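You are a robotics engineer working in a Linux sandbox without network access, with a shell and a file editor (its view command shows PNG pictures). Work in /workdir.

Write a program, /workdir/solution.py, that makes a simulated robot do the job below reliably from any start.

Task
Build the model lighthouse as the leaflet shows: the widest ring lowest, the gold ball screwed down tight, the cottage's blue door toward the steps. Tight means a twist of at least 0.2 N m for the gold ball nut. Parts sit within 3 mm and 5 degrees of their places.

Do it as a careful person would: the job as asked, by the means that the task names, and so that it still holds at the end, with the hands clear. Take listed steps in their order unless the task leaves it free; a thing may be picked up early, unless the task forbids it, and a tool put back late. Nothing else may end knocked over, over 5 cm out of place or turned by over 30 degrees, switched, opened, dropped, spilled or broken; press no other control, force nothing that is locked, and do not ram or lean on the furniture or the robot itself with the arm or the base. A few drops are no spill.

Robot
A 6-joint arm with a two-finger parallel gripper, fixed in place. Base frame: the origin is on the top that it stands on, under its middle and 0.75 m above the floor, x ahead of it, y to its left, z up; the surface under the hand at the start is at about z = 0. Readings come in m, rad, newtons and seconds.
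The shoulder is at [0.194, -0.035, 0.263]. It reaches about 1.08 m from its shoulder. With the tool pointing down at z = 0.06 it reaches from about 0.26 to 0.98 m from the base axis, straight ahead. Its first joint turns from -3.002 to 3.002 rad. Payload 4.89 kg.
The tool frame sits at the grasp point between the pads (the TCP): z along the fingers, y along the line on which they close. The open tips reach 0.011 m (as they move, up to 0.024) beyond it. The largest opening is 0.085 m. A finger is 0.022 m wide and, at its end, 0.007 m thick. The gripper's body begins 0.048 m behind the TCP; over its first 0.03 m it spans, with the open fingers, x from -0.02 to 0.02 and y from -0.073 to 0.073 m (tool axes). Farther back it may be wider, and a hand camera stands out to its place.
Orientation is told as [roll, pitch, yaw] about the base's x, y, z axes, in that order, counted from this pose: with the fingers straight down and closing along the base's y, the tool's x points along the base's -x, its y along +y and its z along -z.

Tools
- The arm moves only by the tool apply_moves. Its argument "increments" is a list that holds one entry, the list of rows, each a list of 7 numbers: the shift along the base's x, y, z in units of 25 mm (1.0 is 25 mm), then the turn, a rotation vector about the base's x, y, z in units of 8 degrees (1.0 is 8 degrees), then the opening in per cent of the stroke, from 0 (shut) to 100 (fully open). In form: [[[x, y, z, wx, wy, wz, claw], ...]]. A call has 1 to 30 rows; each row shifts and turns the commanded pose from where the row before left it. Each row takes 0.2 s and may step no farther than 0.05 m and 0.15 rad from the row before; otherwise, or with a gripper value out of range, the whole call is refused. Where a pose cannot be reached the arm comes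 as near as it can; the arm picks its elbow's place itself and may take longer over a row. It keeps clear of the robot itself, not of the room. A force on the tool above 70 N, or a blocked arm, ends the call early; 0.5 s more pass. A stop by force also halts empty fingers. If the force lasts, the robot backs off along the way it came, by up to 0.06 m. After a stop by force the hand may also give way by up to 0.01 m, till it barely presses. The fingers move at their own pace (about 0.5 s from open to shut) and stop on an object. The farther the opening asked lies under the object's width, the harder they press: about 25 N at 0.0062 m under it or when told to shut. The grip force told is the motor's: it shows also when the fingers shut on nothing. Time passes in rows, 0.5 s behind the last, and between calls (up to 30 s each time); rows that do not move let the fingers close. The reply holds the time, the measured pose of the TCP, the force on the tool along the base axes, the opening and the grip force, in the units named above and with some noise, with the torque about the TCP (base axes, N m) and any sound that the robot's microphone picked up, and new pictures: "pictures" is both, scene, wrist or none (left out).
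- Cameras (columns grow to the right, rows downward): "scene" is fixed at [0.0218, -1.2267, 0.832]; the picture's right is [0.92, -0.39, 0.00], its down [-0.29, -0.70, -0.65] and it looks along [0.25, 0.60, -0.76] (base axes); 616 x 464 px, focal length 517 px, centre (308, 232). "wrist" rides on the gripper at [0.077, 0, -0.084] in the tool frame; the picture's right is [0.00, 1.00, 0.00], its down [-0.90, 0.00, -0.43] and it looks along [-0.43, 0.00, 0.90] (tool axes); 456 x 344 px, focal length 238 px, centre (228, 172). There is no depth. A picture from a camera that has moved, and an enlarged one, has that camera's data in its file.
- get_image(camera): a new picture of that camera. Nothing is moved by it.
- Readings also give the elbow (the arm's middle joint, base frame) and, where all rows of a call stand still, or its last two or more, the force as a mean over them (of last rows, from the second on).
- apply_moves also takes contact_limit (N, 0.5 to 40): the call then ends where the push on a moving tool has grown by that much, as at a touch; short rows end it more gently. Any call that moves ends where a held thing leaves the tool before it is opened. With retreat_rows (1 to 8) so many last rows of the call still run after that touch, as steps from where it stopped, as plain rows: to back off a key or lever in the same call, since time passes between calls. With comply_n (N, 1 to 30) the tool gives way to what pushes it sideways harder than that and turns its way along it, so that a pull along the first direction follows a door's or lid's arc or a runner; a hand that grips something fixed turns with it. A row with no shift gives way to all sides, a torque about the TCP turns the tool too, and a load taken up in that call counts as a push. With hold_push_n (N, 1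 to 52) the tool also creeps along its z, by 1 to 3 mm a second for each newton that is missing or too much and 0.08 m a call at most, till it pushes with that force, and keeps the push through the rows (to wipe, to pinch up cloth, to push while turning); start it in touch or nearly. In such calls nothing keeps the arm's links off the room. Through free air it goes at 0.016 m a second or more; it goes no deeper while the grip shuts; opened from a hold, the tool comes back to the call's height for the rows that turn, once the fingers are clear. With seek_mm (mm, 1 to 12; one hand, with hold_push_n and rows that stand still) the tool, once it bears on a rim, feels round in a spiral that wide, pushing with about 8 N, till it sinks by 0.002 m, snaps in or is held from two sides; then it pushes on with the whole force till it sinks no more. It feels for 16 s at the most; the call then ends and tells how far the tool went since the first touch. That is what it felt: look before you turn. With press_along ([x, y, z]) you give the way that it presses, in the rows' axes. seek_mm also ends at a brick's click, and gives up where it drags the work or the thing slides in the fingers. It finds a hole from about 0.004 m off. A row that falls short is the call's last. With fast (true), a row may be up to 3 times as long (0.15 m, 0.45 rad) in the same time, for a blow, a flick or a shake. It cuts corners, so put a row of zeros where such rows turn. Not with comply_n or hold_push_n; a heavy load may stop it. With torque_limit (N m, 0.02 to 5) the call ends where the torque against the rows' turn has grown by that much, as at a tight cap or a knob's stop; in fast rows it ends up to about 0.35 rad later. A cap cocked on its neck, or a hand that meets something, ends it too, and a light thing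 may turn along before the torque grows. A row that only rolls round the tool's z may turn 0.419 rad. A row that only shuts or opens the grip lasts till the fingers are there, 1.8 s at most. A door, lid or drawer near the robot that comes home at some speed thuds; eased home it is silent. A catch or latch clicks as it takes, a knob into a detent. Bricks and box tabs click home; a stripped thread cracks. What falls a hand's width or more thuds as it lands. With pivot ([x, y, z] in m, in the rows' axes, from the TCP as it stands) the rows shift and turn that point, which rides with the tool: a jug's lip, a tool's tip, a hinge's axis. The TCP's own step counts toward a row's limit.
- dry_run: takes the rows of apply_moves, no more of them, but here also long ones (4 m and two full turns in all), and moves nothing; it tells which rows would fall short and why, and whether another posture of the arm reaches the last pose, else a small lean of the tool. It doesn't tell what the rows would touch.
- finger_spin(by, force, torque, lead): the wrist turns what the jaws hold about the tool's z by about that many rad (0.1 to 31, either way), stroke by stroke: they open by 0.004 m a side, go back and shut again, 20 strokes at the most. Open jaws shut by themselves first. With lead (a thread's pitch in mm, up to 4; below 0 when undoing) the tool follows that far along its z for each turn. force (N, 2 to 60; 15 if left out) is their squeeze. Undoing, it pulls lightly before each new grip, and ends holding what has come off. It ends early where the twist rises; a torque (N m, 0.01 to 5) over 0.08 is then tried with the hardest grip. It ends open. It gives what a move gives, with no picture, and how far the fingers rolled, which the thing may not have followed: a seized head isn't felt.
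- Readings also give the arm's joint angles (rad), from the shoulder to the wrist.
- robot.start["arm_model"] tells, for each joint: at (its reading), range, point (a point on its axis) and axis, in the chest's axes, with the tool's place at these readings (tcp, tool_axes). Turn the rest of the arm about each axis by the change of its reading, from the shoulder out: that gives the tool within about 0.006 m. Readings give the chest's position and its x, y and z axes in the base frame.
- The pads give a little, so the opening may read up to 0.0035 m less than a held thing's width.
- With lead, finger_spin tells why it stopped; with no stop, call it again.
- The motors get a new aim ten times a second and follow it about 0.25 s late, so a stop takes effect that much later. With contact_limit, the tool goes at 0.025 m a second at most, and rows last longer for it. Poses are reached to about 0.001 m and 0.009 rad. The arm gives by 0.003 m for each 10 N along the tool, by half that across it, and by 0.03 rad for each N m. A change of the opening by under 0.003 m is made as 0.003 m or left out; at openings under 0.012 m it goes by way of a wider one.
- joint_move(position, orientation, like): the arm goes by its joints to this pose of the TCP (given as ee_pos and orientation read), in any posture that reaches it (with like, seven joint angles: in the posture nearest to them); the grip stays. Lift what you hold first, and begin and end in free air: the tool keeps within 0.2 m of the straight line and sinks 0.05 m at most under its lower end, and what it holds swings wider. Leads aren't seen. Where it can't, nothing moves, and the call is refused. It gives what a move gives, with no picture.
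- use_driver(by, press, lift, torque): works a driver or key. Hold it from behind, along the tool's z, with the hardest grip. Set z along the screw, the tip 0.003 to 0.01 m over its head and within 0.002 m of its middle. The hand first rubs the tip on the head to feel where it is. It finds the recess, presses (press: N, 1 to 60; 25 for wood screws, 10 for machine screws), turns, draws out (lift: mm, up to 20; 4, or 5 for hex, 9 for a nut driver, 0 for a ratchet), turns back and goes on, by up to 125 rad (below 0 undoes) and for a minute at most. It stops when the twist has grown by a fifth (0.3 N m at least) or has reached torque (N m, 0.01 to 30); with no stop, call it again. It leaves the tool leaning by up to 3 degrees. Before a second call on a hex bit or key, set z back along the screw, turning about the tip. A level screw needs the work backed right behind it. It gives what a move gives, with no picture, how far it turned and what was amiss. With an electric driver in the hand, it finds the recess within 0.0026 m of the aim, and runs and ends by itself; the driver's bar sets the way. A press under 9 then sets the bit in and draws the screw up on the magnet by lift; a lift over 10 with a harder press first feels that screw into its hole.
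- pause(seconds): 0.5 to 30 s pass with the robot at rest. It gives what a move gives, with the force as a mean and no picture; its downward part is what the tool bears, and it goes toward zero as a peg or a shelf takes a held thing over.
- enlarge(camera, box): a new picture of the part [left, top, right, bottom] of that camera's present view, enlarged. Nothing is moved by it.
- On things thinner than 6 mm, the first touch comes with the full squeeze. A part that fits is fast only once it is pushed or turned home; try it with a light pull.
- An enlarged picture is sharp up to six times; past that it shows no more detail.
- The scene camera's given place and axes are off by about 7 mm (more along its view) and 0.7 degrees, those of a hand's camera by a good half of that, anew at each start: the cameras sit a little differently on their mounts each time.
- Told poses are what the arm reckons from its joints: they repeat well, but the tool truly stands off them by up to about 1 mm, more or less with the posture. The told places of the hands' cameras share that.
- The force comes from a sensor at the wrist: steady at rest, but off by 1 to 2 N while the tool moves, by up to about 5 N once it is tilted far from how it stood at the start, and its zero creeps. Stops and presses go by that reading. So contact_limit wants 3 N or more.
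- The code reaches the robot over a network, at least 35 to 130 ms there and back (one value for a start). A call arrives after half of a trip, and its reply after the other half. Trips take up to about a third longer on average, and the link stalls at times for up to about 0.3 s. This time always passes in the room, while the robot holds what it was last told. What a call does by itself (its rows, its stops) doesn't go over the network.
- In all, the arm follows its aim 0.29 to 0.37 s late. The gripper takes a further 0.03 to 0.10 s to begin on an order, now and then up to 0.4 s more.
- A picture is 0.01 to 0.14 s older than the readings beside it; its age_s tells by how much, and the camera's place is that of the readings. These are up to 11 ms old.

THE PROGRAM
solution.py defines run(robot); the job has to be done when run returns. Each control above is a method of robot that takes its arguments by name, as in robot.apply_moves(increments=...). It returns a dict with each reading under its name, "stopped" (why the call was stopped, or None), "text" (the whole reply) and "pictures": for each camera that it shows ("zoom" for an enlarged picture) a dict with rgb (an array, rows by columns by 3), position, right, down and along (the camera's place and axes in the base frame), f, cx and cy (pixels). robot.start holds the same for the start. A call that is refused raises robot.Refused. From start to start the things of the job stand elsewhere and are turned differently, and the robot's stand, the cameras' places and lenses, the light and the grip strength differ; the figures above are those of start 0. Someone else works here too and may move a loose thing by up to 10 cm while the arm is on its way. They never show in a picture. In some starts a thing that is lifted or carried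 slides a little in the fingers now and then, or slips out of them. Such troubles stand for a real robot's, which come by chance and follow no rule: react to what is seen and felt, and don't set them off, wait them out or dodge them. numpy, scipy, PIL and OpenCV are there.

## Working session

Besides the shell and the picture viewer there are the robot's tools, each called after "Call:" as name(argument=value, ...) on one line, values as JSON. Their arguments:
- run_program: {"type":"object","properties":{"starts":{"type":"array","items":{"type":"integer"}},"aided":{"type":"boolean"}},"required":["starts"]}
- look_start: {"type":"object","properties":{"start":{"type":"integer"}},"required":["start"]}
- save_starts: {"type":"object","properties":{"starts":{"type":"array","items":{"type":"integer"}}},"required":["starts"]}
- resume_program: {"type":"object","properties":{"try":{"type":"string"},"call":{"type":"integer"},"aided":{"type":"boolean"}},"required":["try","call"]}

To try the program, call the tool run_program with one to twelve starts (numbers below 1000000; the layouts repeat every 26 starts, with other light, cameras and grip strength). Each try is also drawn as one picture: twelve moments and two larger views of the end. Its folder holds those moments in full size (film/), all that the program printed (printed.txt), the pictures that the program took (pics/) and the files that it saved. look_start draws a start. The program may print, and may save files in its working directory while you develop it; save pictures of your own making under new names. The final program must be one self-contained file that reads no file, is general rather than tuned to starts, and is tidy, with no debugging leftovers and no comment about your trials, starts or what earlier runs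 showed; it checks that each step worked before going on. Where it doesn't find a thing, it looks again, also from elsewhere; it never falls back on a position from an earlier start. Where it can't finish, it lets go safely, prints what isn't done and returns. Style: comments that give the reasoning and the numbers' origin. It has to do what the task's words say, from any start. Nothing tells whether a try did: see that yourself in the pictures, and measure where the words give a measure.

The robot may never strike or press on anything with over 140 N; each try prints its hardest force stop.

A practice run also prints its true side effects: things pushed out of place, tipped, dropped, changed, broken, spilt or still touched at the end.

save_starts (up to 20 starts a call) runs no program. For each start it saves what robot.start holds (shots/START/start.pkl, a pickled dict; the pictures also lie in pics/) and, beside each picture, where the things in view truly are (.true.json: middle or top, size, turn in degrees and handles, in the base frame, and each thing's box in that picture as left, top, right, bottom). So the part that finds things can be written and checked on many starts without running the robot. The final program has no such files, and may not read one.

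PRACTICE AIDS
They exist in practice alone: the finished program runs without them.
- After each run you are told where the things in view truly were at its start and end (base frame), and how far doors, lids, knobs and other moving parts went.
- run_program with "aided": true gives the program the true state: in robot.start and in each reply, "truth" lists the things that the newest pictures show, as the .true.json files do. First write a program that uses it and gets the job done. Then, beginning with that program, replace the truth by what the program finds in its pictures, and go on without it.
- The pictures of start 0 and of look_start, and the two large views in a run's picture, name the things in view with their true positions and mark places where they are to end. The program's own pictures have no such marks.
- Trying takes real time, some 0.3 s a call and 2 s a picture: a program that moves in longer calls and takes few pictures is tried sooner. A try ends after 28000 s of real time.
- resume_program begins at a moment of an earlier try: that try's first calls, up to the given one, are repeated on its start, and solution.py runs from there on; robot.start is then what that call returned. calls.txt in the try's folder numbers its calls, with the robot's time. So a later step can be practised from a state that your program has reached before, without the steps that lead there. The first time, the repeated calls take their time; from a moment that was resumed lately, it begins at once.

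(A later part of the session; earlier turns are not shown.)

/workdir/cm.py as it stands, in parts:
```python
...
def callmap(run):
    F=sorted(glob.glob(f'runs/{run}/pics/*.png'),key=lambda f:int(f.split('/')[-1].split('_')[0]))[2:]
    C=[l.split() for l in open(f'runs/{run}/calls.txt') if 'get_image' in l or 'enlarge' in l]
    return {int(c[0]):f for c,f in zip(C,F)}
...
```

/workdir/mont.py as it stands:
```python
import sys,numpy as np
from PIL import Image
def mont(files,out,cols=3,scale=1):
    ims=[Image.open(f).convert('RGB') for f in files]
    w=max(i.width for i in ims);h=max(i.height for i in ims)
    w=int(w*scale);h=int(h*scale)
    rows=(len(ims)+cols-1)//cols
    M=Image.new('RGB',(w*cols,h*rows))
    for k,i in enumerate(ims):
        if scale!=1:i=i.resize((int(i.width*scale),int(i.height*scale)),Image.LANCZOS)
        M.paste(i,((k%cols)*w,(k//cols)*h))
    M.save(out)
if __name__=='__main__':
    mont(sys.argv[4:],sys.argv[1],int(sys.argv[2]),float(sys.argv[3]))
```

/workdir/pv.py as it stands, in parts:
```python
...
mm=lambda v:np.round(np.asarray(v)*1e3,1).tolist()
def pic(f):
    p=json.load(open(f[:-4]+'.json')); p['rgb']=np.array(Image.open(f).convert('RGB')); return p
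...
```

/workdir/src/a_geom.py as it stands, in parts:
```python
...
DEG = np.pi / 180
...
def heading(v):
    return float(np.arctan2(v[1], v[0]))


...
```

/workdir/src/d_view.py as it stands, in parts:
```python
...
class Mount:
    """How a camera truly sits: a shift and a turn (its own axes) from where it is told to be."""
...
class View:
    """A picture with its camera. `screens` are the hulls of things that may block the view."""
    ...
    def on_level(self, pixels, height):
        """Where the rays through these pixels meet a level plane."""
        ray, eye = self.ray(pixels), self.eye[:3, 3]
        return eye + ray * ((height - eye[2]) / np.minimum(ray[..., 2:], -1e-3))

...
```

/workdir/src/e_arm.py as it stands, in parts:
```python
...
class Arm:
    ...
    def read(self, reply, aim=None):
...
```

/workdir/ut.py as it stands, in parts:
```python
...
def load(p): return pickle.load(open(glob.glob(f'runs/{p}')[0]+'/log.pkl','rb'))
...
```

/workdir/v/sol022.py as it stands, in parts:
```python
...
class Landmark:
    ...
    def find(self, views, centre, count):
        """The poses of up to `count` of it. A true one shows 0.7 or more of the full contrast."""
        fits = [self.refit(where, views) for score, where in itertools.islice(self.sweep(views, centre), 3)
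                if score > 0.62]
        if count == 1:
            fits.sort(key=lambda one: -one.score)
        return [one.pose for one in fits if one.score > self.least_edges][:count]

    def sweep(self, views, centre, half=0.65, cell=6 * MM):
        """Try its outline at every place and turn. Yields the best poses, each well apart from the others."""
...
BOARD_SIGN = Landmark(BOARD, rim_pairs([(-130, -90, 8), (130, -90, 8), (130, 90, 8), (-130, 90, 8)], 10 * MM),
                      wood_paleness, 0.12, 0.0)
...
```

```bash
cd /workdir && cat src/f_world.py && cat y10.py
```

```text
# ----------------------------------------------------------------------------
# What stands where, and which poses and ways are clear
# ----------------------------------------------------------------------------

# Between its stops the hand keeps above any part that may lie somewhere unseen: 33 mm and a board.
STRAYS = Hull(UP[None], np.array([0.041]), 0 * UP, np.inf)


class World:
    AMPLE = 0.03        # clearances are only told up to this
    OVERHANG = 0.095    # how far the hand may stand out over the border: its half width and 2 cm

    def __init__(self):
        self.rock = None
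        self.loose = {}             # kind -> pose on the table
        self.built = []             # kinds that sit on the rock
        self.boards = []
        self.leaflet = None
        self.border = None          # the sides of the area that the kit takes up
        self.failed = []            # tool poses that the arm could not get to
        self.held = None            # (kind, its pose in the tool's frame)

    @property
    def missing(self):
        """The parts that are still to be fitted, in the leaflet's order."""
        return [kind for kind in PARTS if kind not in self.built]

    def seat(self, kind):
        return self.rock @ kind.seat

    def over_seat(self, kind, spot):
        return np.linalg.norm((spot - self.seat(kind)[:3, 3])[:2]) < 0.02 and spot[2] > kind.seat[2, 3]

    def floors(self, spot):
        """The heights at which a thing can lie near the spot."""
        due = self.missing[0]
        if self.over_seat(due, spot):
            return (due.seat[2, 3], due.seat[2, 3] + 5 * MM)
        on_rock = ROCK_HULLS[0].at(self.rock).distance(np.r_[spot[:2], 0.02]) < 0.01
        return (0.0, BOARD_TOP, ROCK_TOP * MM)[:2 + bool(on_rock)]

    def draw_border(self):
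        """The convex area round the kit and the robot. What stands outside it is not known."""
        points = [SHOULDER] + [apply(self.rock, ROCK.shape.middle) + 0.13 * level(a) for a in np.arange(12) * 30 * DEG]
        points += [corner for where in self.boards for corner in apply(where, BOARD.shape.outer)]
        points += list(apply(self.leaflet, [-0.21 * EY, 0.21 * EY]))
        self.border = ConvexHull(np.array(points)[:, :2]).equations

    def beyond_border(self, points):
        if self.border is None:
            return np.zeros(points.shape[:-1])
        return (points[..., :2] @ self.border[:, :2].T + self.border[:, 2]).max(-1)

    def overhang(self, tools):
        """How far hand or wrist stand out over the border, at one pose or many."""
        corners = self.beyond_border(HAND_CORNERS @ np.swapaxes(tools[..., :3, :], -1, -2)).max(-1)
        return np.maximum(corners, self.beyond_border(tools[..., :3, 3] - TOOL * tools[..., :3, 2]) + WRIST_GIRTH)

    def allows(self, tools):
        """Which of the poses are in reach, over the known area, and unlike those that have failed."""
        joints = joints_for(tools)
        out = within_range(joints) & (self.overhang(tools) < self.OVERHANG)
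        for failed in self.failed:
            out &= np.abs(joints - joints_for(failed)).max(-1) > 0.2
        return out

    def hulls(self, without=()):
        out = [STAND] + [BOARD.shape.hull.at(where) for where in self.boards if BOARD not in without]
        out += [kind.shape.hull.at(where) for kind, where in self.loose.items() if kind not in without]
        out += [kind.shape.hull.at(self.seat(kind)) for kind in self.built if kind not in without]
        if self.rock is not None and ROCK not in without:
            out += [hull.at(self.rock) for hull in ROCK_HULLS]
        if self.leaflet is not None and LEAFLET not in without:
            out.append(LEAFLET_BODY.hull().at(self.leaflet))
        return out

    def room_at(self, balls, hulls):
        """The free room round each ball (x, y, z, radius)."""
        points, radius = balls[:, :3], balls[:, 3]
        room = np.minimum(points[:, 2], self.AMPLE + radius)
        for hull in hulls:
            near = ((points - hull.middle) ** 2).sum(1) < (hull.radius + self.AMPLE + radius) ** 2
            if near.any():
                room[near] = np.minimum(room[near], hull.distance(points[near]))
        return room - radius

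    def rough_room(self, tools, opening, hulls):
        """An upper bound of the hand's clearance at many poses at once."""
        rough = hand(opening).rough
        points = rough[:, :3] @ tools[:, :3, :3].transpose(0, 2, 1) + tools[:, None, :3, 3]
        balls = np.c_[points.reshape(-1, 3), np.tile(rough[:, 3], len(tools))]
        return self.room_at(balls, hulls).reshape(len(tools), -1).min(1)

    def room(self, tool, opening, hulls, laden=False):
        """The clearance of hand and arm (the arm with 10 mm to spare), and of the load if asked."""
        joints = joints_for(tool)
        if np.isnan(joints).any():
            return -1.0
        fine = hand(opening).fine
        balls = [np.c_[apply(tool, fine[:, :3]), fine[:, 3]], skeleton(joints)[1] + [0, 0, 0, 10 * MM]]
        if laden and self.held:
            kind, inside = self.held
            balls.append(np.c_[apply(tool @ inside, kind.shape.skin), np.zeros(len(kind.shape.skin))])
        return float(self.room_at(np.vstack(balls), hulls).min())

    @staticmethod
    def raised(tool, height):
        """The pose lifted to that height, and drawn in toward the base if the arm needs it."""
        inward = unit((SHOULDER - tool[:3, 3]) * [1, 1, 0])
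        for pull in np.arange(0, 0.3, 0.03):
            out = shifted(tool, max(height - tool[2, 3], 0) * UP + pull * inward)
            if within_range(joints_for(out)):
                return out
        return tool

    def route(self, start, goal, opening):
        """Poses from start to goal that keep 15 mm clear, or less where the two ends do."""
        hulls = self.hulls() + [STRAYS]
        ends = [(end[:3, 3], self.room(end, opening, hulls, True) - 1.5 * MM) for end in (start, goal)]
        overhang = max(self.OVERHANG, self.overhang(start)) + 0.05      # the way bulges beyond its ends

        def clear(tool):
            needed = min(15 * MM, *(room + 0.1 * np.linalg.norm(tool[:3, 3] - at) for at, room in ends))
            return self.overhang(tool) < overhang and self.room(tool, opening, hulls, True) >= needed

        legs = {}

        def leg(a, b):
            key = a.tobytes() + b.tobytes()
            if key not in legs:
                path = joint_path(a, b) if effort(a, b) > 1e-3 else []
                halves = [skeleton((joints_for(p) + joints_for(q)) / 2)[0] for p, q in zip([a] + path, path)]
                legs[key] = path if all(map(clear, path + halves)) else None
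            return legs[key]

        def ways():
            yield []
            for height in (max(start[2, 3], goal[2, 3]), 0.16, 0.3, 0.38):
                up, over = self.raised(start, height), self.raised(goal, height)
                yield from ([up], [over], [up, over])
            # Failing these, by way of any poses near the two ends.
            scatter = np.random.default_rng(0).normal(size=(2, 60, 6)) * [0.2, 0.25, 0.35, 0.3, 0.3, 0.4]
            near = []
            for end, steps in zip((start, goal), scatter):
                tools = [skeleton(joints)[0] for joints in joints_for(end) + steps]
                near.append([tool for tool in tools if tool[2, 3] > end[2, 3] and self.allows(tool)
                             and clear(tool) and leg(end, tool)][:8])
            yield from itertools.product(*near)

        for way in ways():
            stops = [start, *way, goal]
            if all(leg(a, b) is not None for a, b in zip(stops, stops[1:])):
                # A still row at each stop keeps the lagging arm from cutting the corner.
                paths = [leg(a, b) for a, b in zip(stops, stops[1:])]
                return [tool for path in paths for tool in path + path[-1:]]
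        return None
exec(open('pv.py').read())
import pickle,os
from cm import callmap
def setup(run):
    M=callmap(run); K=sorted(M); m=Mount(); W=World(); cache=f'v/w_{run}.pkl'
    if not os.path.exists(cache):
        V=[View(pic(M[k]),m) for k in K[:14]]
        sc=View(pic(f'runs/{run}/pics/000_scene.png'),Mount()); mid=sc.on_level(sc.centre,0)
        rock=ROCK_SIGN.find(V[:4],mid,1)[0]; leaf=LEAFLET_SIGN.find(V[:4],mid,1)[0]; boards=BOARD_SIGN.find(V[:4],mid,2)
        rock=fit(ROCK.shape,rock,V[4:10:2],12*MM,ON_TABLE,0.8*MM,m).pose
        rock=fit(ROCK_MARKS,rock,V[5:10:2]+V[10:],10*MM,ON_TABLE,mount=m).pose
        pickle.dump((m.error,rock,LEAFLET_SIGN.refit(leaf,V[:4]).pose,[BOARD_SIGN.refit(b,V[:4]).pose for b in boards],grey_of(rock,V[4:10:2])),open(cache,'wb'))
    m.error,W.rock,W.leaflet,W.boards,grey=pickle.load(open(cache,'rb')); W.draw_border()
    def view(k,opening=0.03,subjects=()):
        v=View(pic(M[k]),m); tool=v.told@inverse(pose(CAMERA_AXES,CAMERA_AT))
        v.screens=[h.at(tool).grown(0.7*MM) for h in hand(opening).hulls[:-2]]+[h.grown(-MM) for h in W.hulls(without=[BOARD,LEAFLET,*subjects])]
        return v
    return M,W,grey,view
if __name__=='__main__':
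    M,W,grey,view=setup('039_start1024'); W.built=PARTS[:-1]
    v=view(694); nut=v.on_level(v.size/2,0.013); print(mm(nut),mm(apply(inverse(W.leaflet),nut)))
    K=sorted(M)
    for i,k in enumerate(K):
        if 474<k<692:
            v=view(k); px=v.project(nut[None])
            if 'wrist' in M[k] and v.shows(px)[0]:
                S=list(unexplained_spots(v,W,grey))
                print(k,'px',px.round()[0],'dir',np.round(direction_of(v,nut)@W.leaflet[:3,:3],2),'cov',covered(v,nut[None])[0],[mm(np.linalg.norm(s-nut)) for s in S],flush=True)
            elif 'zoom' in M[k] and np.linalg.norm(v.on_level(v.size/2,0.02)-nut)<0.04:
                s=v.on_level(v.size/2,0.02); print('   zoom',k,mm(s-nut),[round(o.score,2) for _,o in identify([NUT],s,v,W.floors(s),grey)])
```

```bash
cd /workdir && cat src/j_scout.py
```

```text
# ----------------------------------------------------------------------------
# Keeping the world's record true
# ----------------------------------------------------------------------------

class Scout:
    # High places to look from: how far beyond the table's middle, seen from the robot, and facing where
    # (degrees). On this line the air is free. The second round is for when the first has missed something.
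    ROUNDS = [[(-0.2, 90), (0.08, 90), (0.08, -90), (-0.2, -90)],
              [(-0.25, -45), (-0.25, 45), (-0.06, 130), (-0.06, 0), (0.12, 0), (-0.06, -130)]]
    ROCK_SURE = 0.28    # where it stands the rock shows 0.35 of its edges or more, elsewhere seldom 0.25
    PLAIN = 0.12        # a chance match with the furniture hardly ever scores so much over a part's `sure`

    def __init__(self, eyes):
        self.eyes, self.arm, self.world = eyes, eyes.arm, eyes.world
        scene = View(self.arm.robot.start["pictures"]["scene"], Mount())
        self.middle = scene.on_level(scene.centre, 0)       # the fixed camera is aimed at the work
        self.grey = None            # the camera's colour cast
        self.last_seen = {}         # kind -> spot
        self.evidence = {}          # kind -> the score that put it on record
        self.ruled_out = []         # (kind, spot) that a closer look has not borne out

    def survey(self):
        """Find the rock, the two boards and the leaflet, first from high up and then more exactly."""
        world, views = self.world, []
        for stations in self.ROUNDS:
            views += self.overview(stations)
            rock, leaflet = (sign.find(views, self.middle, 1) for sign in (ROCK_SIGN, LEAFLET_SIGN))
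            boards = BOARD_SIGN.find(views, self.middle, 2)
            if rock and leaflet and len(boards) == 2:
                break
        if not (rock and leaflet):
            raise Mishap("the rock or the leaflet is not to be seen")
        world.rock, world.leaflet, world.boards = rock[0], leaflet[0], boards
        world.draw_border()
        for tries_left in (2, 1, 0):
            if self.calibrate():
                break
            if not tries_left:
                raise Mishap("the rock's plinth and rod cannot be made out")
            self.eyes.mount.error = np.zeros(6)
            self.find_rock_again()
        world.leaflet = LEAFLET_SIGN.refit(world.leaflet, views).pose
        world.boards = [BOARD_SIGN.refit(where, views).pose for where in boards]
        world.draw_border()

    def go_high(self, beyond, facing):
        """Bring the camera 0.5 m over the table. The fingers are then 0.17 m over the rod."""
        out = unit((self.middle - SHOULDER) * [1, 1, 0])
        rot = pointing(heading(out) + facing * DEG)
        self.eyes.travel(self.world.raised(pose(rot, self.middle + beyond * out + 0.5 * UP - rot @ CAMERA_AT), 0.4))

    def overview(self, stations):
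        views = []
        for station in stations:
            with contextlib.suppress(Blocked):
                self.go_high(*station)
                views.append(self.eyes.whole([ROCK, *self.world.built]))
        return views

    def look_at_rock(self, shape, size, distance, turned, lean):
        """A picture of that piece of the rock, with the hand turned and leaning by about so many degrees."""
        rock = self.world.rock
        rots = [pointing(heading(rock[:3, 3] - SHOULDER) + (turned + a) * DEG, (lean + b) * DEG)
                for a in (0, -20, 20, -45, 45) for b in (0, -10, 10)]
        prefer = from_the_side([], (60 - lean) * DEG)
        return self.eyes.look(apply(rock, shape.middle), size, [ROCK], prefer, distance, rots)

    def calibrate(self):
        """Find the rock exactly, and how the hand's camera truly sits.

        The two can be told apart as the hand is turned all round, and looks from afar and from close by.
        Tells whether all the pictures agree; they do not if the rock was moved between them."""
        world, eyes = self.world, self.eyes
        whole, close = [], []
        for turned, lean in ((-120, 0), (0, -15), (120, 15)):
            whole.append(self.look_at_rock(ROCK_BASE, 0.24, 0.36, turned, lean))
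            close.append(eyes.zoom(apply(world.rock, PLINTH_ALONE.middle), 0.08, [ROCK]))
        world.rock = fit(ROCK.shape, world.rock, whole, 12 * MM, ON_TABLE, 0.8 * MM, eyes.mount).pose
        close += [self.look_at_rock(shape, 0.075, 0.16, turned, lean) for shape, turned, lean in (
            (PLINTH_ALONE, 100, 10), (ROD_END, 60, 30), (PLINTH_ALONE, -20, 0), (ROD_END, -60, 30))]
        # The rock's own outline is rough, so the exact marks may lie some way off; a short reach would miss them.
        rough, results = eyes.mount.error, []
        for reach in (2.5 * MM, 6 * MM, 10 * MM, 16 * MM):
            eyes.mount.error = rough
            results.append((fit(ROCK_MARKS, world.rock, close, reach, ON_TABLE, mount=eyes.mount), eyes.mount.error))
        found, eyes.mount.error = max(results, key=lambda result: result[0].score)
        note("calibrated", found.score, found.weakest, mm(eyes.mount.error), mm(found.pose[:3, 3]), heading(found.pose[:3, 0]) / DEG)
        world.rock, self.grey = found.pose, grey_of(found.pose, whole)
        return found.weakest > self.ROCK_SURE

    def glance(self):
        """Take a wide picture, and put on record the parts in it that are not yet. Returns the view."""
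        world, view = self.world, self.eyes.whole()
        rock = fit(ROCK.shape, world.rock, [view], 6 * MM, ON_TABLE, MM)
        if rock.seen > 0.2 and rock.score < self.ROCK_SURE:
            self.find_rock_again()
            raise Blocked("the rock has been moved")
        for spot in unexplained_spots(view, world, self.grey):
            kinds = [kind for kind in world.missing if not any(
                kind is other and np.linalg.norm(spot - there) < 0.02 for other, there in self.ruled_out)]
            if not kinds:
                continue
            close = self.eyes.zoom(spot, 0.11, PARTS)
            # Little evidence will do for a first record, as a closer look follows.
            fits = {kind: one for kind, one in identify(kinds, spot, close, world.floors(spot), self.grey)
                    if one.score > 0.7 * kind.sure}
            news = {kind: evidence_of(kind, one) for kind, one in fits.items()
                    if kind not in world.loose or evidence_of(kind, one) > self.score_to_move(kind, spot)}
            note("  spot", mm(spot[:2]), [(str(k), round(one.score, 2), k in news) for k, one in fits.items()])
            if news:
                kind = max(news, key=news.get)
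                world.loose[kind], self.evidence[kind] = fits[kind].pose, news[kind]
            else:
                self.ruled_out += [(kind, spot) for kind in kinds if kind not in fits]
        return view

    def score_to_move(self, kind, spot):
        """To move a record takes nearly the evidence that it was made on, and all of that
        to move it farther than someone else would move the part (10 cm)."""
        near = np.linalg.norm(self.world.loose[kind][:3, 3] - spot) < 0.14
        return max(kind.sure, self.evidence[kind] * (0.8 if near else 1))

    def search(self, wanted):
        """Look over the table until the wanted parts are on record: where they were last seen, then the boards.

        A doubtful record does not end the search before the likely places have all been seen."""
        world = self.world
        steps = np.arange(-0.9, 0.9, 0.025)
        cells = apply(world.rock, box(steps, steps, (0.03,)))
        cells = cells[(world.beyond_border(cells) < 0.1) & (STAND.distance(cells) > 0.02)
                      & (LEAFLET_BODY.hull().at(world.leaflet).distance(cells) > 0)]
        likely = [(self.last_seen[kind], 0) for kind in wanted if kind in self.last_seen]
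        likely += [(where[:3, 3], 0.2 * bool(likely)) for where in world.boards or [world.rock]]
        far = np.min([np.linalg.norm((cells - spot)[:, :2], axis=1) + handicap for spot, handicap in likely], axis=0)
        neighbours = np.linalg.norm(cells[:, None] - cells, axis=2) < 0.13
        for distance, prefer in ((0.3, from_above), (0.24, from_the_side([], 60 * DEG))):
            chance = np.exp(-far / 0.06)
            while chance.any():
                likely_seen = not chance[far < 0.16].any()      # that far lie a board's corners from its middle
                if all(kind in world.loose and (likely_seen or self.evidence[kind] > kind.sure + self.PLAIN)
                       for kind in wanted):
                    return
                best = (neighbours @ chance * (chance > 0)).argmax()
                with contextlib.suppress(Blocked):
                    self.eyes.stand_for(cells[best], distance, 0.15, [], prefer, bearings=CENTRAL)
                    view = self.glance()
                    chance[covered(view, cells)] = 0
                chance[np.linalg.norm(cells - cells[best], axis=1) < 0.04] = 0
                note("  scan", mm(cells[best][:2]), int((chance > 0).sum()), len(world.loose))
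            self.ruled_out = []
        missing = [str(kind) for kind in wanted if kind not in world.loose]
        if missing:
            raise Lost("not to be found: " + ", ".join(missing))

    def inspect(self, kind):
        """Find a loose part's pose exactly, from above and from the side. Returns the fit and its views."""
        world, eyes = self.world, self.eyes
        size = 2 * kind.shape.radius + 0.03
        if kind not in world.loose:     # it has fallen or been moved, perhaps to a spot that was bare before
            self.ruled_out = [(other, spot) for other, spot in self.ruled_out if other is not kind]
        for _ in range(8):
            if kind not in world.loose:
                self.search([kind])
            spot = middle_of(kind, world.loose[kind])
            eyes.stand_for(spot, 0.19, size, [kind], from_above, bearings=CENTRAL)
            self.glance()
            if np.linalg.norm(middle_of(kind, world.loose[kind]) - spot) > 0.012:
                continue
            views = [eyes.zoom(spot, size, [kind])]
            for azimuth in self.telling_sides(kind, world.loose[kind]):
                earlier = [direction_of(view, spot) for view in views]
                views.append(eyes.look(spot, size, [kind], from_the_side(earlier, azimuth=azimuth)))
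            floors = world.floors(spot)
            found = best_fit([find_pose(kind, spot, views, 15 * MM, floors, 8 if kind in (LENS, GLASS) else 5),
                              polish(kind, world.loose[kind], views, 3 * MM, floors)])
            if kind is NUT:
                found = find_collar(found.pose, views, floors)
            note("inspect", kind, found.score, mm(middle_of(kind, found.pose)), "tilt", angle(found.pose[:3, 2], UP) / DEG, mm(found.shifts[0]))
            evidence = evidence_of(kind, found)
            if max(evidence, self.evidence[kind]) > kind.sure + self.PLAIN:
                self.last_seen[kind] = spot
            if evidence > kind.sure:
                world.loose[kind] = door_first(found.pose, views) if kind is COTTAGE else squared_up(kind, found.pose)
                self.evidence[kind] = evidence
                return found, views
            self.ruled_out.append((kind, spot))
            del world.loose[kind]
        raise Lost(f"the {kind} cannot be made out")

    @staticmethod
    def telling_sides(kind, where):
        """The azimuths of the slanting views (None: any). The cottage's door is on one of its long sides."""
        if kind is COTTAGE:
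            return [heading(side * where[:3, 1]) for side in (-1, 1)]
        return [None] * (2 if kind is NUT else 1)

    def sight(self, kind, rot):
        """Look at what will guide the part, from each side and with the hand turned as it will be.

        That puts the rock on record as the arm reckons it there, and small errors of the camera's
        seat cancel against those in the held part's pose. Tells whether the guide was found."""
        guide, shape, size = {COTTAGE: (ROCK, PLINTH_ALONE, 0.08), COTTAGE_ROOF: (COTTAGE, COTTAGE.shape, 0.09)}.get(
            kind, (ROCK, ROD_END, 0.06))
        where = self.world.seat(guide)
        point = apply(where, shape.middle)
        views = [self.eyes.look(point, size, [guide], from_direction(side * rot[:, 1]), 0.16, [rot])
                 for side in (-1, 1)]
        # Aimed by the camera alone, a part comes down 0.6 mm short of the rod if the hand looks from above,
        # and 0.8 mm beyond it if the hand leans by 35 degrees.
        ahead = unit(np.cross(rot[:, 1], UP))
        allowance = (shape is ROD_END) * np.interp(np.arcsin(rot[:, 2] @ ahead) / DEG, [15, 35], [0.6, -0.8]) * MM
        for reach in (4 * MM, 12 * MM):
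            found = fit(shape, where, views, reach, np.array([reach, reach, MM, 1e-4, 1e-4, 3 * DEG]))
            note("  sight", found.score, found.seen, mm(apply(found.pose, shape.middle) - point), gap(found.pose, where)[1] / DEG, mm(found.shifts[0]))
            if found.score > 0.4:
                self.world.rock = shifted(found.pose @ inverse(guide.seat), allowance * ahead)
                self.world.rock[2, 3] = 0
                return True
        return False

    def find_rock_again(self):
        """Look for the rock from high up, near its old place as well as anywhere else, and then from all round."""
        world = self.world
        views = self.overview(self.ROUNDS[0])
        starts = [ROCK_SIGN.refit(world.rock, views).pose, *ROCK_SIGN.find(views, self.middle, 1)]
        world.rock = best_fit(fit(ROCK.shape, start, views, 5 * MM, ON_TABLE, MM) for start in starts).pose
        views = [self.look_at_rock(ROCK_BASE, 0.24, 0.36, turned, 0) for turned in (-120, 0, 120)]
        world.rock = fit(ROCK.shape, world.rock, views, 12 * MM, ON_TABLE, 0.8 * MM).pose
        world.draw_border()
        note("rock again", mm(world.rock[:3, 3]), heading(world.rock[:3, 0]) / DEG)

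    def sits(self, kind):
        """Whether the part is on its seat, by two pictures from the side. If not, it goes on record as it lies."""
        world, seat = self.world, self.world.seat(kind)
        spot, size, views = middle_of(kind, seat), 2 * kind.shape.radius + 0.035, []
        world.loose[kind] = seat
        for azimuth in (heading(-seat[:3, 1]) if kind is COTTAGE else None, None):
            earlier = [direction_of(view, spot) for view in views]
            # The gallery's railing can be seen through.
            views.append(self.eyes.look(spot, size, [kind, GALLERY], from_the_side(earlier, 35 * DEG, azimuth)))
        del world.loose[kind]
        maps = [EdgeMap(view, spot, MM) for view in views]
        drawn = slide(kind.shape, seat, maps, 12 * MM, MM, (0,))[1]
        starts = [seat] + [shifted(drawn, up * MM * UP) for up in (-2, 0, 2, 5, 8)]
        found = best_fit(fit(kind.shape, start, views, 2.5 * MM) for start in starts)
        if found.score < kind.sure:
            found = best_fit([found, find_pose(kind, spot, views, 18 * MM, world.floors(spot))])
        where = door_first(found.pose, views) if kind is COTTAGE else found.pose
        off, turned = middle_of(kind, where) - spot, min(gap(where @ alike, seat)[1] for alike in kind.alike)
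        note("  seated", found.score, found.seen, mm(off), angle(where[:3, 2], UP) / DEG, turned / DEG)
        if found.score < 0.7 * kind.sure:
            return False
        # Every part is centred by its guide once it is down, and one that has caught stands high or askew.
        # So height and lean tell; sideways the light rock may have been drawn along. A ball shows no lean.
        upright = kind is NUT or (tilt_of(kind, where) < 2.8 * DEG and turned < 12 * DEG)
        if upright and abs(off[2]) < 3 * MM and np.linalg.norm(off[:2]) < 12 * MM:
            world.rock = shifted(world.rock, off * [1, 1, 0])
            return True
        world.loose[kind], self.evidence[kind] = where, found.score
        return False


def evidence_of(kind, found):
    """Straight lines are common in a room, so the side of a lying ring is the easiest to match by chance."""
    return found.score - 0.07 * (kind in RINGS and abs(found.pose[2, 2]) < 0.5)


def door_first(where, views):
    """The cottage's pose, turned so that its door is at the foot of its -y side.

    Its walls look the same four ways round. Blue less red over their sum is about 0.75 on the door,
    and under 0 on white. Where no door shows, it is on a side that was not seen, and upright if anything."""
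    patch = np.array(box(np.linspace(-2.5, 2.5, 4), (-19,), np.linspace(4, 12, 5))) * MM
    middle = COTTAGE.shape.middle

    def likelihood(way):
        points = apply(way, patch)
        seen = [view.colours(view.project(points)).mean(0) for view in views
                if direction_of(view, points[0]) @ -way[:3, 1] > 0.3 and not view.blocked(points).any()]
        note("    door", round(way[2, 2]), [round(float((b - r) / (b + r)), 2) for r, _, b in seen])
        return max([(blue - red) / (blue + red) for red, _, blue in seen], default=0.3) + 0.05 * way[2, 2]

    return max((where @ turned_about(np.eye(4), middle, np.pi * axis) for axis in (0 * UP, EX, EY, UP)), key=likelihood)
```

```bash
cd /workdir && cat pv.py cm.py && cat > y14.py <<'E'
exec(open('pv.py').read())
import sys
from cm import callmap
run=sys.argv[1]
M=callmap(run); K=sorted(M); m=Mount()
print([(k,M[k].split('/')[-1]) for k in K[:14]])
sc=View(pic(f'runs/{run}/pics/000_scene.png'),Mount()); mid=sc.on_level(sc.centre,0)
for n in (4,10):
    V=[View(pic(M[k]),m) for k in K[:n]]
    print(n,[ (round(s,2),mm(w[:2,3]),round(heading(w[:3,0])/DEG)) for s,w in itertools.islice(BOARD_SIGN.sweep(V,mid),5)])
    print([(mm(w[:2,3]),round(heading(w[:3,0])/DEG)) for w in BOARD_SIGN.find(V,mid,2)])
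E
OMP_NUM_THREADS=1 timeout 500 python3 y14.py 040_start1039; cat runs/040_start1039/printed.txt | head -30
```

```text
import json,glob,numpy as np,sys,time
from PIL import Image
from solution import *
mm=lambda v:np.round(np.asarray(v)*1e3,1).tolist()
def pic(f):
    p=json.load(open(f[:-4]+'.json')); p['rgb']=np.array(Image.open(f).convert('RGB')); return p
def files(run): return sorted(glob.glob(f'runs/{run}/pics/*.png'),key=lambda f:int(f.split('/')[-1].split('_')[0]))[2:]
import glob,os,sys
def callmap(run):
    F=sorted(glob.glob(f'runs/{run}/pics/*.png'),key=lambda f:int(f.split('/')[-1].split('_')[0]))[2:]
    C=[l.split() for l in open(f'runs/{run}/calls.txt') if 'get_image' in l or 'enlarge' in l]
    return {int(c[0]):f for c,f in zip(C,F)}
if __name__=='__main__':
    m=callmap(sys.argv[1]); a,b=int(sys.argv[2]),int(sys.argv[3])
    sel=[k for k in m if a<=k<=b][:42]
    print(sel)
    os.system(f'python3 mont.py {sys.argv[4]} 7 0.42 '+' '.join(m[k] for k in sel))
[(4, '005_wrist.png'), (6, '007_wrist.png'), (8, '010_wrist.png'), (10, '012_wrist.png'), (12, '015_wrist.png'), (14, '017_wrist.png'), (16, '020_wrist.png'), (18, '023_wrist.png'), (20, '025_wrist.png'), (22, '028_wrist.png'), (24, '031_zoom.png'), (25, '032_zoom.png'), (27, '034_zoom.png'), (28, '035_zoom.png')]
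4 [(0.88, [315.9, -835.2], 4), (0.53, [273.9, -277.2], 0), (0.51, [261.9, -811.2], 96), (0.45, [243.9, -841.2], 8), (0.45, [381.9, -835.2], 4)]
[([310.5, -836.7], 5)]
10 [(0.96, [315.9, -835.2], 0), (0.59, [315.9, -1075.2], 0), (0.55, [261.9, -811.2], 96), (0.54, [285.9, -271.2], 4), (0.53, [-200.1, -751.2], 96)]
[([311.2, -837.3], 5)]
Trouble with the widest white ring: no grip can reach it.
Trouble with the widest white ring: no grip can reach it.
Trouble with the widest white ring: no grip can reach it.
Trouble with the widest white ring: no grip can reach it.
Trouble with the widest white ring: no grip can reach it.
Trouble with the widest white ring: no grip can reach it.
Trouble with the widest white ring: no grip can reach it.
Trouble with the widest white ring: no grip can reach it.
Trouble with the widest white ring: no grip can reach it.
Stopped: the widest white ring could not be fitted. Not fitted: widest white ring, wide red ring, middle white ring, narrow red ring, narrowest white ring, gallery, lens, lantern glass, round roof, gold ball nut
```

```bash
cd /workdir && cat src/k_job.py
```

```text
# ----------------------------------------------------------------------------
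# The job
# ----------------------------------------------------------------------------

class Hold:
    """Follows a gripped part by the hand's camera, as it may slide in the fingers.

    One picture tells depth only to a millimetre or two. So the first one is tied to the pose
    at which the part lay, and from then on only the change counts."""

    def __init__(self, eyes, kind, inside):
        self.eyes, self.world, self.kind = eyes, eyes.world, kind
        self.world.held, self.width = (kind, inside), eyes.arm.opening
        self.seen = inside      # its pose as the camera makes it out
        # How far it is expected to turn. From the hand the ball looks much the same however it is turned.
        self.turning = (0.01 if kind is NUT else 3) * DEG
        self.seen, self.score, _ = self.see([shifted(inside, far * EX) for far in (-2.5 * MM, 2.5 * MM)])
        change = middle_of(kind, self.seen) - middle_of(kind, inside)
        note("  first", self.score, mm(change), np.round(step_between(inside, self.seen)[3:] / DEG, 1))
        if self.score > kind.sure:
            turned = self.seen if gap(self.seen, inside)[1] > 3 * DEG else inside
            middle = middle_of(kind, inside) + square_to(change, middle_of(kind, inside) - CAMERA_AT)
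            self.world.held = (kind, shifted(turned, middle - middle_of(kind, turned)))

    @property
    def inside(self):
        """The part's pose in the tool's frame."""
        return self.world.held[1]

    def see(self, others, enough=1.0):
        """The pose (tool's frame) that best explains a new picture, its score, and that of no change.

        The `others` are poses to start from as well, unless no change scores `enough`."""
        kind, tool = self.kind, self.eyes.arm.tool
        view = self.eyes.zoom(middle_of(kind, tool @ self.seen), 2 * kind.shape.radius + 0.025, [kind])
        spread = np.array([3 * MM] * 3 + [self.turning] * 3)
        found = unchanged = fit(kind.shape, tool @ self.seen, [view], 0.4 * MM, spread / 100)
        for start in [self.seen] + others if unchanged.score < enough else []:
            other = fit(kind.shape, tool @ start, [view], 2 * MM, spread)
            if other.score > found.score + 0.02:
                found = other
        return inverse(tool) @ found.pose, found.score, unchanged.score

    def slid(self):
        """Whether the part has slid since the last look. If so, its new pose goes on record."""
        # A slide goes down or out along the fingers, and may turn the part about the grip.
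        down = -self.eyes.arm.tool[2, :3]
        starts = [shifted(self.seen, far * MM * way) for far in (3, 6, 10) for way in (down, UP)]
        starts += [turned_about(start, middle_of(self.kind, self.seen), times * self.turning * EY)
                   for times in (-3.3, 3.3) for start in (self.seen, starts[0])]
        seen, score, unchanged = self.see(starts, 0.85 * self.score)
        now = seen @ inverse(self.seen) @ self.inside
        change = middle_of(self.kind, now) - middle_of(self.kind, self.inside)
        moved = np.linalg.norm(square_to(change, middle_of(self.kind, self.inside) - CAMERA_AT))
        turned = angle(now[:3, 2], self.inside[:3, 2])
        note("  hold", unchanged, score, mm(change), "across", mm(moved), "turned", turned / DEG, "opening", mm(self.eyes.arm.opening))
        # As the background changes a fit wanders a little, but only a true slide makes it far better.
        if score < unchanged + 0.15 or (moved < 0.7 * MM and turned < 2 * DEG):
            return False
        self.seen, self.world.held = seen, (self.kind, now)
        return True


class Job:
    THREAD = 8 * MM     # the nut's thread takes this far above its seat
    PITCH = 1.25        # mm, that of M8
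    TIGHT = 0.35        # N m: the 0.2 asked for, and room for the wrist's reading

    def __init__(self, robot):
        self.robot = robot
        self.arm, self.world = Arm(robot), World()
        self.eyes = Eyes(self.arm, self.world)
        self.scout = Scout(self.eyes)
        self.hold = self.taken_at = None
        self.tight = False

    def unwind(self):
        """The arm may begin close to the post on its stand; turn it away from that, and rise."""
        joints = joints_for(self.arm.tool)
        joints[0] = max(joints[0], JOINT_LOW[0] + 0.02)
        self.arm.follow(joint_path(self.arm.aim, skeleton(joints)[0]))
        self.eyes.travel(self.world.raised(self.arm.aim, 0.42))

    def take(self, kind, grip, stance, skew, inspected, views):
        """Grip the part as planned and lift it; the opening and the camera tell whether that worked."""
        arm, world = self.arm, self.world
        planned = world.loose[kind]
        spot = middle_of(kind, planned)
        rise = LIFT + entry_of(kind) * world.over_seat(kind, spot)
        arm.open_to(stance.opening)
        self.eyes.travel(shifted(stance.tool, rise * UP))
        # A last look: it may have been moved meanwhile, and the arm errs a little differently here.
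        view = self.eyes.zoom(spot, 2 * kind.shape.radius + 0.03, [kind])
        alone = best_fit(fit(kind.shape, planned, [view], reach, np.array([MM] * 3 + [0.5 * DEG] * 3))
                         for reach in (1.5 * MM, 4 * MM))
        where = fit(kind.shape, planned, views + [view], MM, np.array([MM] * 3 + [0.1 * DEG] * 3)).latest
        note("  before", alone.score, alone.seen, mm(middle_of(kind, where) - spot), gap(where, planned)[1] / DEG)
        if alone.score < 0.45 * inspected.score and alone.seen > 0.3:
            del world.loose[kind]
            raise Mishap("it has been moved")
        change = square_to(middle_of(kind, where) - spot, direction_of(view, spot))
        where, tool = shifted(planned, change), shifted(stance.tool, change)
        arm.line(shifted(tool, LIFT * UP), rest=0)
        met = arm.touch_down(tool, 6) and arm.tool[2, 3] > tool[2, 3] + 1.5 * MM
        if met or not arm.grip(grip.width, 1.5 * MM + 0.04 * abs(skew)):
            note("  failed", met, mm(arm.tool[:3, 3] - tool[:3, 3]), arm.opening)
            arm.open_to(stance.opening)
            arm.line(shifted(tool, rise * UP))
            world.failed.append(tool)
            raise Mishap("the fingers met something on their way down" if met else "the fingers missed it")
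        note("  shut", mm(arm.opening), mm(grip.width), arm.reply["grip_force"], arm.reply["ft_force"], mm(arm.tool[:3, 3] - tool[:3, 3]))
        if arm.opening < grip.width + 1.5 * MM:         # flat between the pads
            where = turned_about(where, middle_of(kind, where), skew * UP)
        inside = inverse(arm.tool) @ where
        inside[1, 3] -= middle_of(kind, inside)[1]      # the fingers centre it
        del world.loose[kind]
        self.hold, self.taken_at = Hold(self.eyes, kind, inside), stance
        arm.line(shifted(arm.aim, rise * UP))
        self.hold.slid()

    def stance_for(self, goals, rise):
        """The best stance that brings the part, as it is held, to one of these poses."""
        tools = goals @ inverse(self.hold.inside)
        return best_stance(self.world, tools, self.hold.width, rise, self.world.hulls(), GRAZING, leaving=True)

    def let_go(self, opening):
        if self.world.held:
            kind, inside = self.world.held
            self.scout.last_seen[kind], self.world.held = middle_of(kind, self.arm.tool @ inside), None
        self.arm.open_to(opening)
        self.arm.line(shifted(self.arm.aim, -BACK_OFF * self.arm.aim[:3, 2]))

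    def lower(self, goal):
        """Lower the held part until it rests at that pose, and tell whether it got there."""
        arm, hold, kind = self.arm, self.hold, self.hold.kind

        def left():
            return (arm.tool @ hold.inside)[2, 3] - goal[2, 3]

        def down_to(height, force, speed):
            return left() > height and arm.touch_down(shifted(arm.aim, (height - left()) * UP), force, speed)

        guided = False
        for _ in range(4):
            # It creeps where it may catch, and onto its seat. In between only friction can hold it up.
            touched = down_to(sliding_from(kind), 6, CREEP) or down_to(8 * MM, 12, WALK) or down_to(-6 * MM, 6, CREEP)
            note("  down", touched, "left", mm(left()), mm(arm.tool[:2, 3] - self.where_to[:2, 3]), arm.reply["ft_force"], mm(arm.opening))
            guided |= kind is not GLASS and left() < entry_of(kind) - 9 * MM    # well past the rod's end
            leeway = 7 * MM if guided else leeway_of(kind)      # what is in its guide falls the rest of the way
            if left() < leeway or (hold.slid() and left() < leeway):
                return touched
            if guided:
                arm.feel_down()
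            elif not arm.probe_round(heading(arm.tool[:3, 0])):     # the camera judges worst along its view
                break
            guided = True
        return False

    def fit_on(self, kind):
        """Put the held part on its seat, and let go."""
        arm, world, hold = self.arm, self.world, self.hold
        entry = entry_of(kind)
        by_its_ends = kind is NUT and hold.width < NUT.height + 0.7 * MM
        if hold.score < 0.8 * kind.sure or by_its_ends:
            raise Mishap("it does not lie in the fingers as expected")
        stance = self.stance_for(world.seat(kind) @ kind.alike, entry + OVERHEAD)
        if stance.tool is None:
            raise Mishap("it cannot be fitted as it is held")
        spin = inverse(world.seat(kind)) @ stance.tool @ hold.inside
        if not self.scout.sight(kind, stance.tool[:3, :3]):
            self.scout.find_rock_again()
            raise Mishap("the rock was not where it had been")
        seat = world.seat(kind) @ spin
        self.eyes.travel(shifted(seat @ inverse(hold.inside), (entry + OVERHEAD) * UP))
        hold.slid()
        for _ in range(3):
            self.where_to = seat @ inverse(hold.inside)
            arm.touch_down(shifted(seat @ inverse(hold.inside), (entry + 7 * MM) * UP), 5)
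            if not hold.slid():
                break
        if not self.lower(shifted(seat, self.THREAD * (kind is NUT) * UP)):
            arm.line(shifted(arm.aim, (seat[2, 3] + entry + OVERHEAD - (arm.tool @ hold.inside)[2, 3]) * UP), 0.04)
            raise Mishap("it did not go down onto its seat")
        # The rock is light, and the part may have drawn it along a little.
        drawn = middle_of(kind, arm.tool @ hold.inside) - middle_of(kind, seat)
        world.rock = shifted(world.rock, drawn * [1, 1, 0])
        if kind is NUT:
            self.screw_down()
        self.let_go(stance.opening)

    def screw_down(self):
        """Turn the nut until it is tight. That takes seven turns, and a call gives about two and a half."""
        for _ in range(4):
            stopped = self.arm.spin(by=31, force=20, torque=self.TIGHT, lead=self.PITCH)
            note("  spin", mm(self.arm.tool[:3, 3] - self.where_to[:3, 3]), self.arm.reply["text"].split("\n")[-2:], self.arm.reply["time"])
            if stopped:
                break
        self.tight = "torque asked" in str(stopped)

    def screw_on(self):
        """Go back to the nut that stands on the rod. It may be on its thread, so it must not be lifted."""
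        world, grip = self.world, NUT.fitting_grips[0]
        height = middle_of(NUT, world.loose[NUT])[2] - middle_of(NUT, world.seat(NUT))[2]
        tools = shifted(world.seat(NUT), height * UP) @ NUT.alike @ grip.tool
        stance = best_stance(world, tools, grip.width, LIFT, world.hulls(without=[NUT]), GRAZING, leaving=True)
        if stance.tool is None:
            raise Mishap("the hand cannot get over the rod")
        self.arm.open_to(stance.opening)
        self.eyes.travel(shifted(stance.tool, LIFT * UP))
        del world.loose[NUT]
        self.where_to = stance.tool
        if not self.arm.touch_down(stance.tool, 5):
            self.screw_down()
        self.let_go(stance.opening)

    def ways_to_lie(self, kind, where):
        """Yields sets of poses on bare spots, upright ones first.

        The table leaves the hand too little room to right some fallen parts. These are set on the edge of
        their foot, from where they sink upright, or else on a side."""
        tilt, ways = tilt_of(kind, where), [[-UP]]
        if tilt > 40 * DEG:
            rests = sorted(kind.rests[1:], key=lambda rest: abs(angle(rest, -UP) - min(tilt, 90 * DEG)))
            ways += [self_righting(kind, tip * DEG) for tip in (22, 40, 53)] + [[rest] for rest in rests[:2]]
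        spots = free_spots(self.world, kind, where[:3, 3])
        for downs, spot in itertools.product(filter(None, ways), spots):
            yield np.concatenate([resting_poses(kind, down, spot) for down in downs])

    def set_down(self, choices):
        """Put the held part down in the first of these ways that the grip allows, or else where it was."""
        stances = (self.stance_for(goals, LIFT) for goals in choices)
        stance = next((stance for stance in stances if stance.tool is not None), self.taken_at)
        goal = stance.tool @ self.hold.inside
        self.eyes.travel(shifted(stance.tool, LIFT * UP))
        self.hold.slid()
        tool = goal @ inverse(self.hold.inside)
        self.arm.touch_down(shifted(tool, -5 * MM * UP), 4)
        note("  set down", mm(self.arm.tool[:3, 3] - tool[:3, 3]), self.arm.reply["ft_force"])
        # A part that has rolled in the fingers unseen may reach lower than it seems to, by 0.6 of its radius.
        if self.arm.tool[2, 3] > tool[2, 3] + 0.6 * self.hold.kind.shape.radius and stance is not self.taken_at:
            self.arm.line(shifted(tool, LIFT * UP))
            self.world.failed.append(tool)
            raise Mishap("something is in the way of setting it down")
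        self.world.loose[self.hold.kind] = settled(self.hold.kind, goal)
        self.let_go(stance.opening)

    def choose_move(self, kind):
        """Returns (grip, stance, skew, poses to set it down in). The last is None if it can go straight to its seat."""
        world, where = self.world, self.world.loose[kind]
        staged = list(self.ways_to_lie(kind, where))
        # Taken as it lies on its side, a part would face the camera with its flank, which tells its place poorly.
        upright = tilt_of(kind, where) < (20 if kind is NUT else 40) * DEG
        for skew, needed in itertools.product(np.array([0, 12, -12, 24, -24]) * DEG, (ROOMY, GRAZING)):
            for goals in [None] * (upright and not skew) + staged:
                if goals is None:
                    plan = plan_move(world, kind, world.seat(kind) @ kind.alike, entry_of(kind) + OVERHEAD,
                                     kind.fitting_grips, needed, skew)
                else:
                    plan = plan_move(world, kind, goals, LIFT, kind.grips, needed, skew)
                if plan:
                    note("plan" if goals is None else "restage %s" % mm(goals[0][:3, 3]), kind, mm(needed), skew / DEG, describe(plan))
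                    return *plan, skew, goals
        world.failed.clear()
        raise Mishap("no grip can reach it")

    def fetch(self, kind):
        """Pick the part up. If no grip suits both ends of its way, it is first set down more handily."""
        for _ in range(4):
            inspected, views = self.scout.inspect(kind)
            grip, stance, skew, goals = self.choose_move(kind)
            self.take(kind, grip, stance, skew, inspected, views)
            if goals is None:
                return
            # A tight plan may no longer do for the part as it has come to lie in the fingers.
            self.set_down(itertools.chain([goals], self.ways_to_lie(kind, self.arm.tool @ self.hold.inside)))
        raise Mishap("it could not be set down handily")

    def empty_hand(self):
        if self.arm.holding:
            self.set_down(self.ways_to_lie(self.hold.kind, self.arm.tool @ self.hold.inside))
        elif self.world.held:       # it has slipped out
            self.let_go(self.hold.width + 5 * MM)

    def is_home(self, kind):
        """Looks at its seat, if the part has left the fingers there: one that slips may well fall into place."""
        world, spot = self.world, self.scout.last_seen.get(kind)
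        if kind in world.loose or spot is None or not world.over_seat(kind, spot) or not self.scout.sits(kind):
            return False
        if kind is NUT and not self.tight:
            world.loose[NUT] = world.seat(NUT)
        return kind not in world.loose

    def add(self, kind):
        """Bring one part to its seat, beginning anew after each mishap."""
        world, searches = self.world, 0
        for _ in range(9):
            try:
                self.empty_hand()
                if self.is_home(kind):
                    return
                if kind is NUT and kind in world.loose and world.over_seat(kind, middle_of(kind, world.loose[kind])):
                    self.screw_on()
                else:
                    self.fetch(kind)
                    self.fit_on(kind)
            except (Mishap, self.robot.Refused) as mishap:
                note("MISHAP call", self.robot.n, mishap)
                print(f"Trouble with the {kind}: {mishap}.")
                searches += isinstance(mishap, Lost)
                if searches == 2:
                    break
        raise Mishap(f"the {kind} could not be fitted")

    def check_cottage(self):
        """The rod keeps the tower's parts, but a jolt can throw the cottage or its roof off the rock."""
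        world, self.arm.heard_thud = self.world, False
        for kind in (COTTAGE_ROOF, COTTAGE):        # if the roof sits, so does the cottage under it
            if kind in world.built:
                world.built.remove(kind)
                if self.scout.sits(kind):
                    world.built.append(kind)
                    return
                print(f"The {kind} has left its place.")

    def build(self):
        arm, world = self.arm, self.world
        self.unwind()
        self.scout.survey()
        self.scout.search(PARTS)
        for _ in range(len(PARTS) + 4):     # enough to put the cottage and its roof back twice
            kind = world.missing[0]
            self.add(kind)
            world.built.append(kind)
            world.failed.clear()
            if arm.heard_thud or not world.missing:
                self.check_cottage()
            if not world.missing:
                return
        raise Mishap("the cottage does not stay on its plinth")


def run(robot):
    job = Job(robot)
    try:
        job.build()
        print(f"The lighthouse is built, and its gold ball tightened to {job.TIGHT} N m.")
    except (Mishap, robot.Refused) as mishap:
        print(f"Stopped: {mishap}. Not fitted:", ", ".join(map(str, job.world.missing)) or "none")
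        with contextlib.suppress(Mishap, robot.Refused):
            job.empty_hand()
    with contextlib.suppress(Mishap, robot.Refused):
        job.scout.go_high(-0.25, 0)     # hands clear: up, and back toward the robot
```

```bash
cd /workdir && R=runs/040_start1039/pics; python3 mont.py v/m.png 4 0.9 $R/005_wrist.png $R/007_wrist.png $R/010_wrist.png $R/012_wrist.png $R/015_wrist.png $R/017_wrist.png $R/020_wrist.png $R/028_wrist.png
```

```text
(no output)
```

View /workdir/v/m.png

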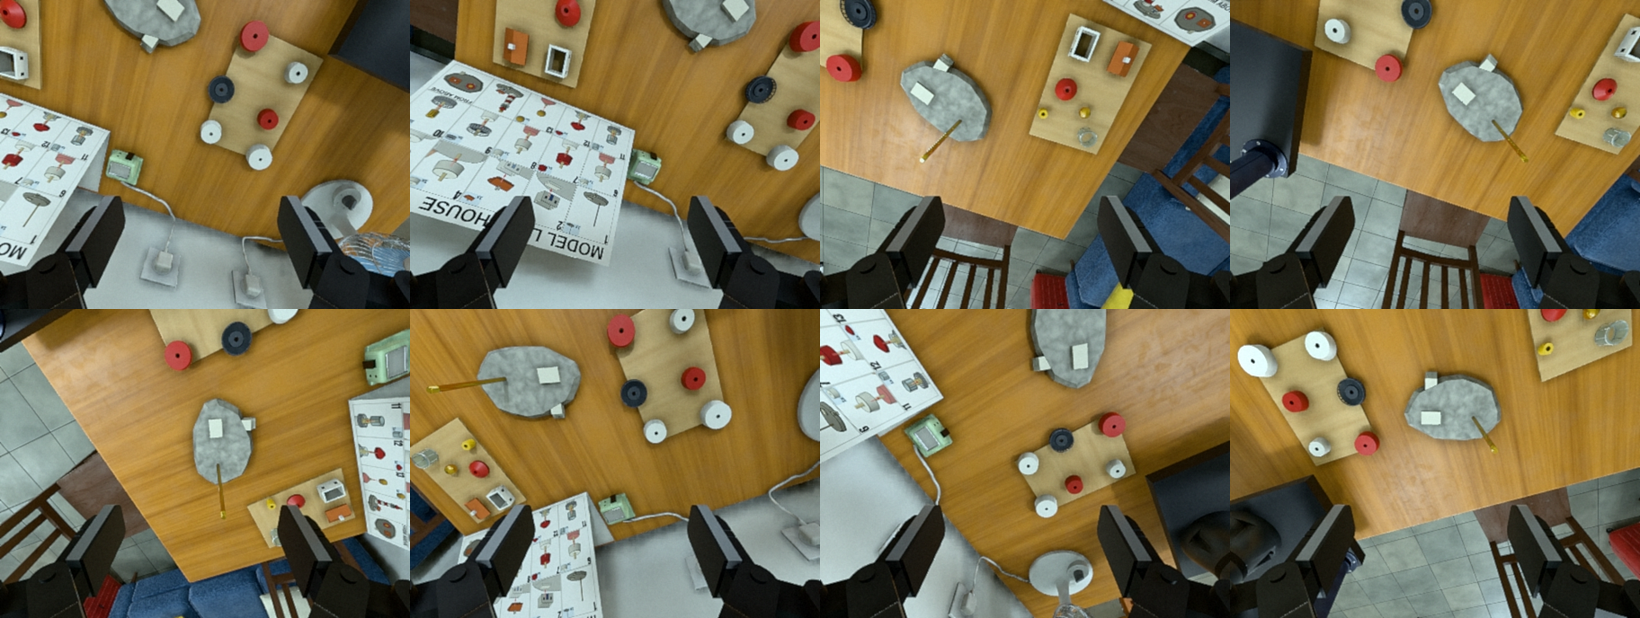

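```bash
cd /workdir && ls runs | tail -52 | tr '\n' ' '; ls shots | tr '\n' ' '; ls runs/040_start1039; python3 - <<'E'
import json,glob
f=sorted(glob.glob('shots/25/pics/*scene*.true.json'))
print(f)
d=json.load(open(f[0]))
print(str(d)[:1800])
E
```

```text
031_start1002 031_start1003 031_start1004 031_start1005 031_start1006 031_start1007 031_start1008 031_start1009 031_start1010 031_start1011 032_start1003 033_start1003 034_start1003 035_start1003 036_start1003 037_start1003 038_start1012 038_start1013 038_start1014 038_start1015 038_start1016 038_start1017 038_start1018 038_start1019 038_start1020 038_start1021 038_start1022 038_start1023 039_start1024 039_start1025 039_start1026 039_start1027 039_start1028 039_start1029 039_start1030 039_start1031 039_start1032 039_start1033 039_start1034 039_start1035 040_start1036 040_start1037 040_start1038 040_start1039 040_start1040 040_start1041 040_start1042 040_start1043 040_start1044 040_start1045 040_start1046 040_start1047 0 1 10 11 12 13 14 15 16 17 18 19 2 20 21 22 23 24 25 3 4 5 6 7 8 9 calls.txt
film
film.png
pics
printed.txt
solution.py
['shots/25/pics/000_scene.true.json']
{'time_s': 0.0, 'things': [{'name': 'grey model rock', 'centre': [0.18, -0.561, 0.112], 'size': [0.221, 0.15, 0.223], 'yaw': 71.0, 'tilt': 0, 'foot_top_z': [0.0, 0.223], 'box': [273, 296, 334, 366]}, {'name': 'widest white tower ring', 'centre': [0.397, -0.213, 0.021], 'size': [0.06, 0.06, 0.026], 'yaw': -119.0, 'tilt': 0, 'foot_top_z': [0.008, 0.034], 'box': [93, 253, 130, 288]}, {'name': 'wide red tower ring', 'centre': [0.167, -0.344, 0.021], 'size': [0.055, 0.055, 0.026], 'yaw': 179.0, 'tilt': 0, 'foot_top_z': [0.008, 0.034], 'box': [202, 354, 236, 388]}, {'name': 'middle white tower ring', 'centre': [0.38, -0.348, 0.021], 'size': [0.051, 0.051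, 0.026], 'yaw': 136.0, 'tilt': 0, 'foot_top_z': [0.008, 0.034], 'box': [173, 240, 202, 270]}, {'name': 'narrow red tower ring', 'centre': [0.304, -0.239, 0.021], 'size': [0.046, 0.046, 0.026], 'yaw': 26.0, 'tilt': 0, 'foot_top_z': [0.008, 0.034], 'box': [124, 301, 153, 329]}, {'name': 'narrowest white tower ring', 'centre': [0.195, -0.233, 0.021], 'size': [0.042, 0.042, 0.026], 'yaw': -90.0, 'tilt': 0, 'foot_top_z': [0.008, 0.034], 'box': [137, 364, 164, 389]}, {'name': 'gallery', 'centre': [0.283, -0.363, 0.016], 'size': [0.058, 0.058, 0.016], 'yaw': 119.0, 'tilt': 0, 'foot_top_z': [0.008, 0.024], 'box': [194, 286, 228, 320]}, {'name': 'yellow lens', 'centre': [0.236, -0.765, 0.02], 'size': [0.02, 0.02, 0.024], 'yaw': -73.0, 'tilt': 0, 'foot_top_z': [0.008, 0.032]}, {'name': 'lantern glass', 'centre': [0.223, -0.884, 0.024], 'size': [0.038, 0.038, 0.032], 'yaw': -86.0, 'tilt': 0, 'foot_top_z': [0.008, 0.04]}, {'name': 'round red roof', 'centre': [0.301, -0.792, 0.019], 'size': [0.048, 0.048, 0.021], 'yaw': -86.0, 'tilt': 0, 'foot_top_z': [0.008, 0.029], 'box': [420, 207, 447, 233]}, {'name': 'white cottage', 'centre': [0.391
```

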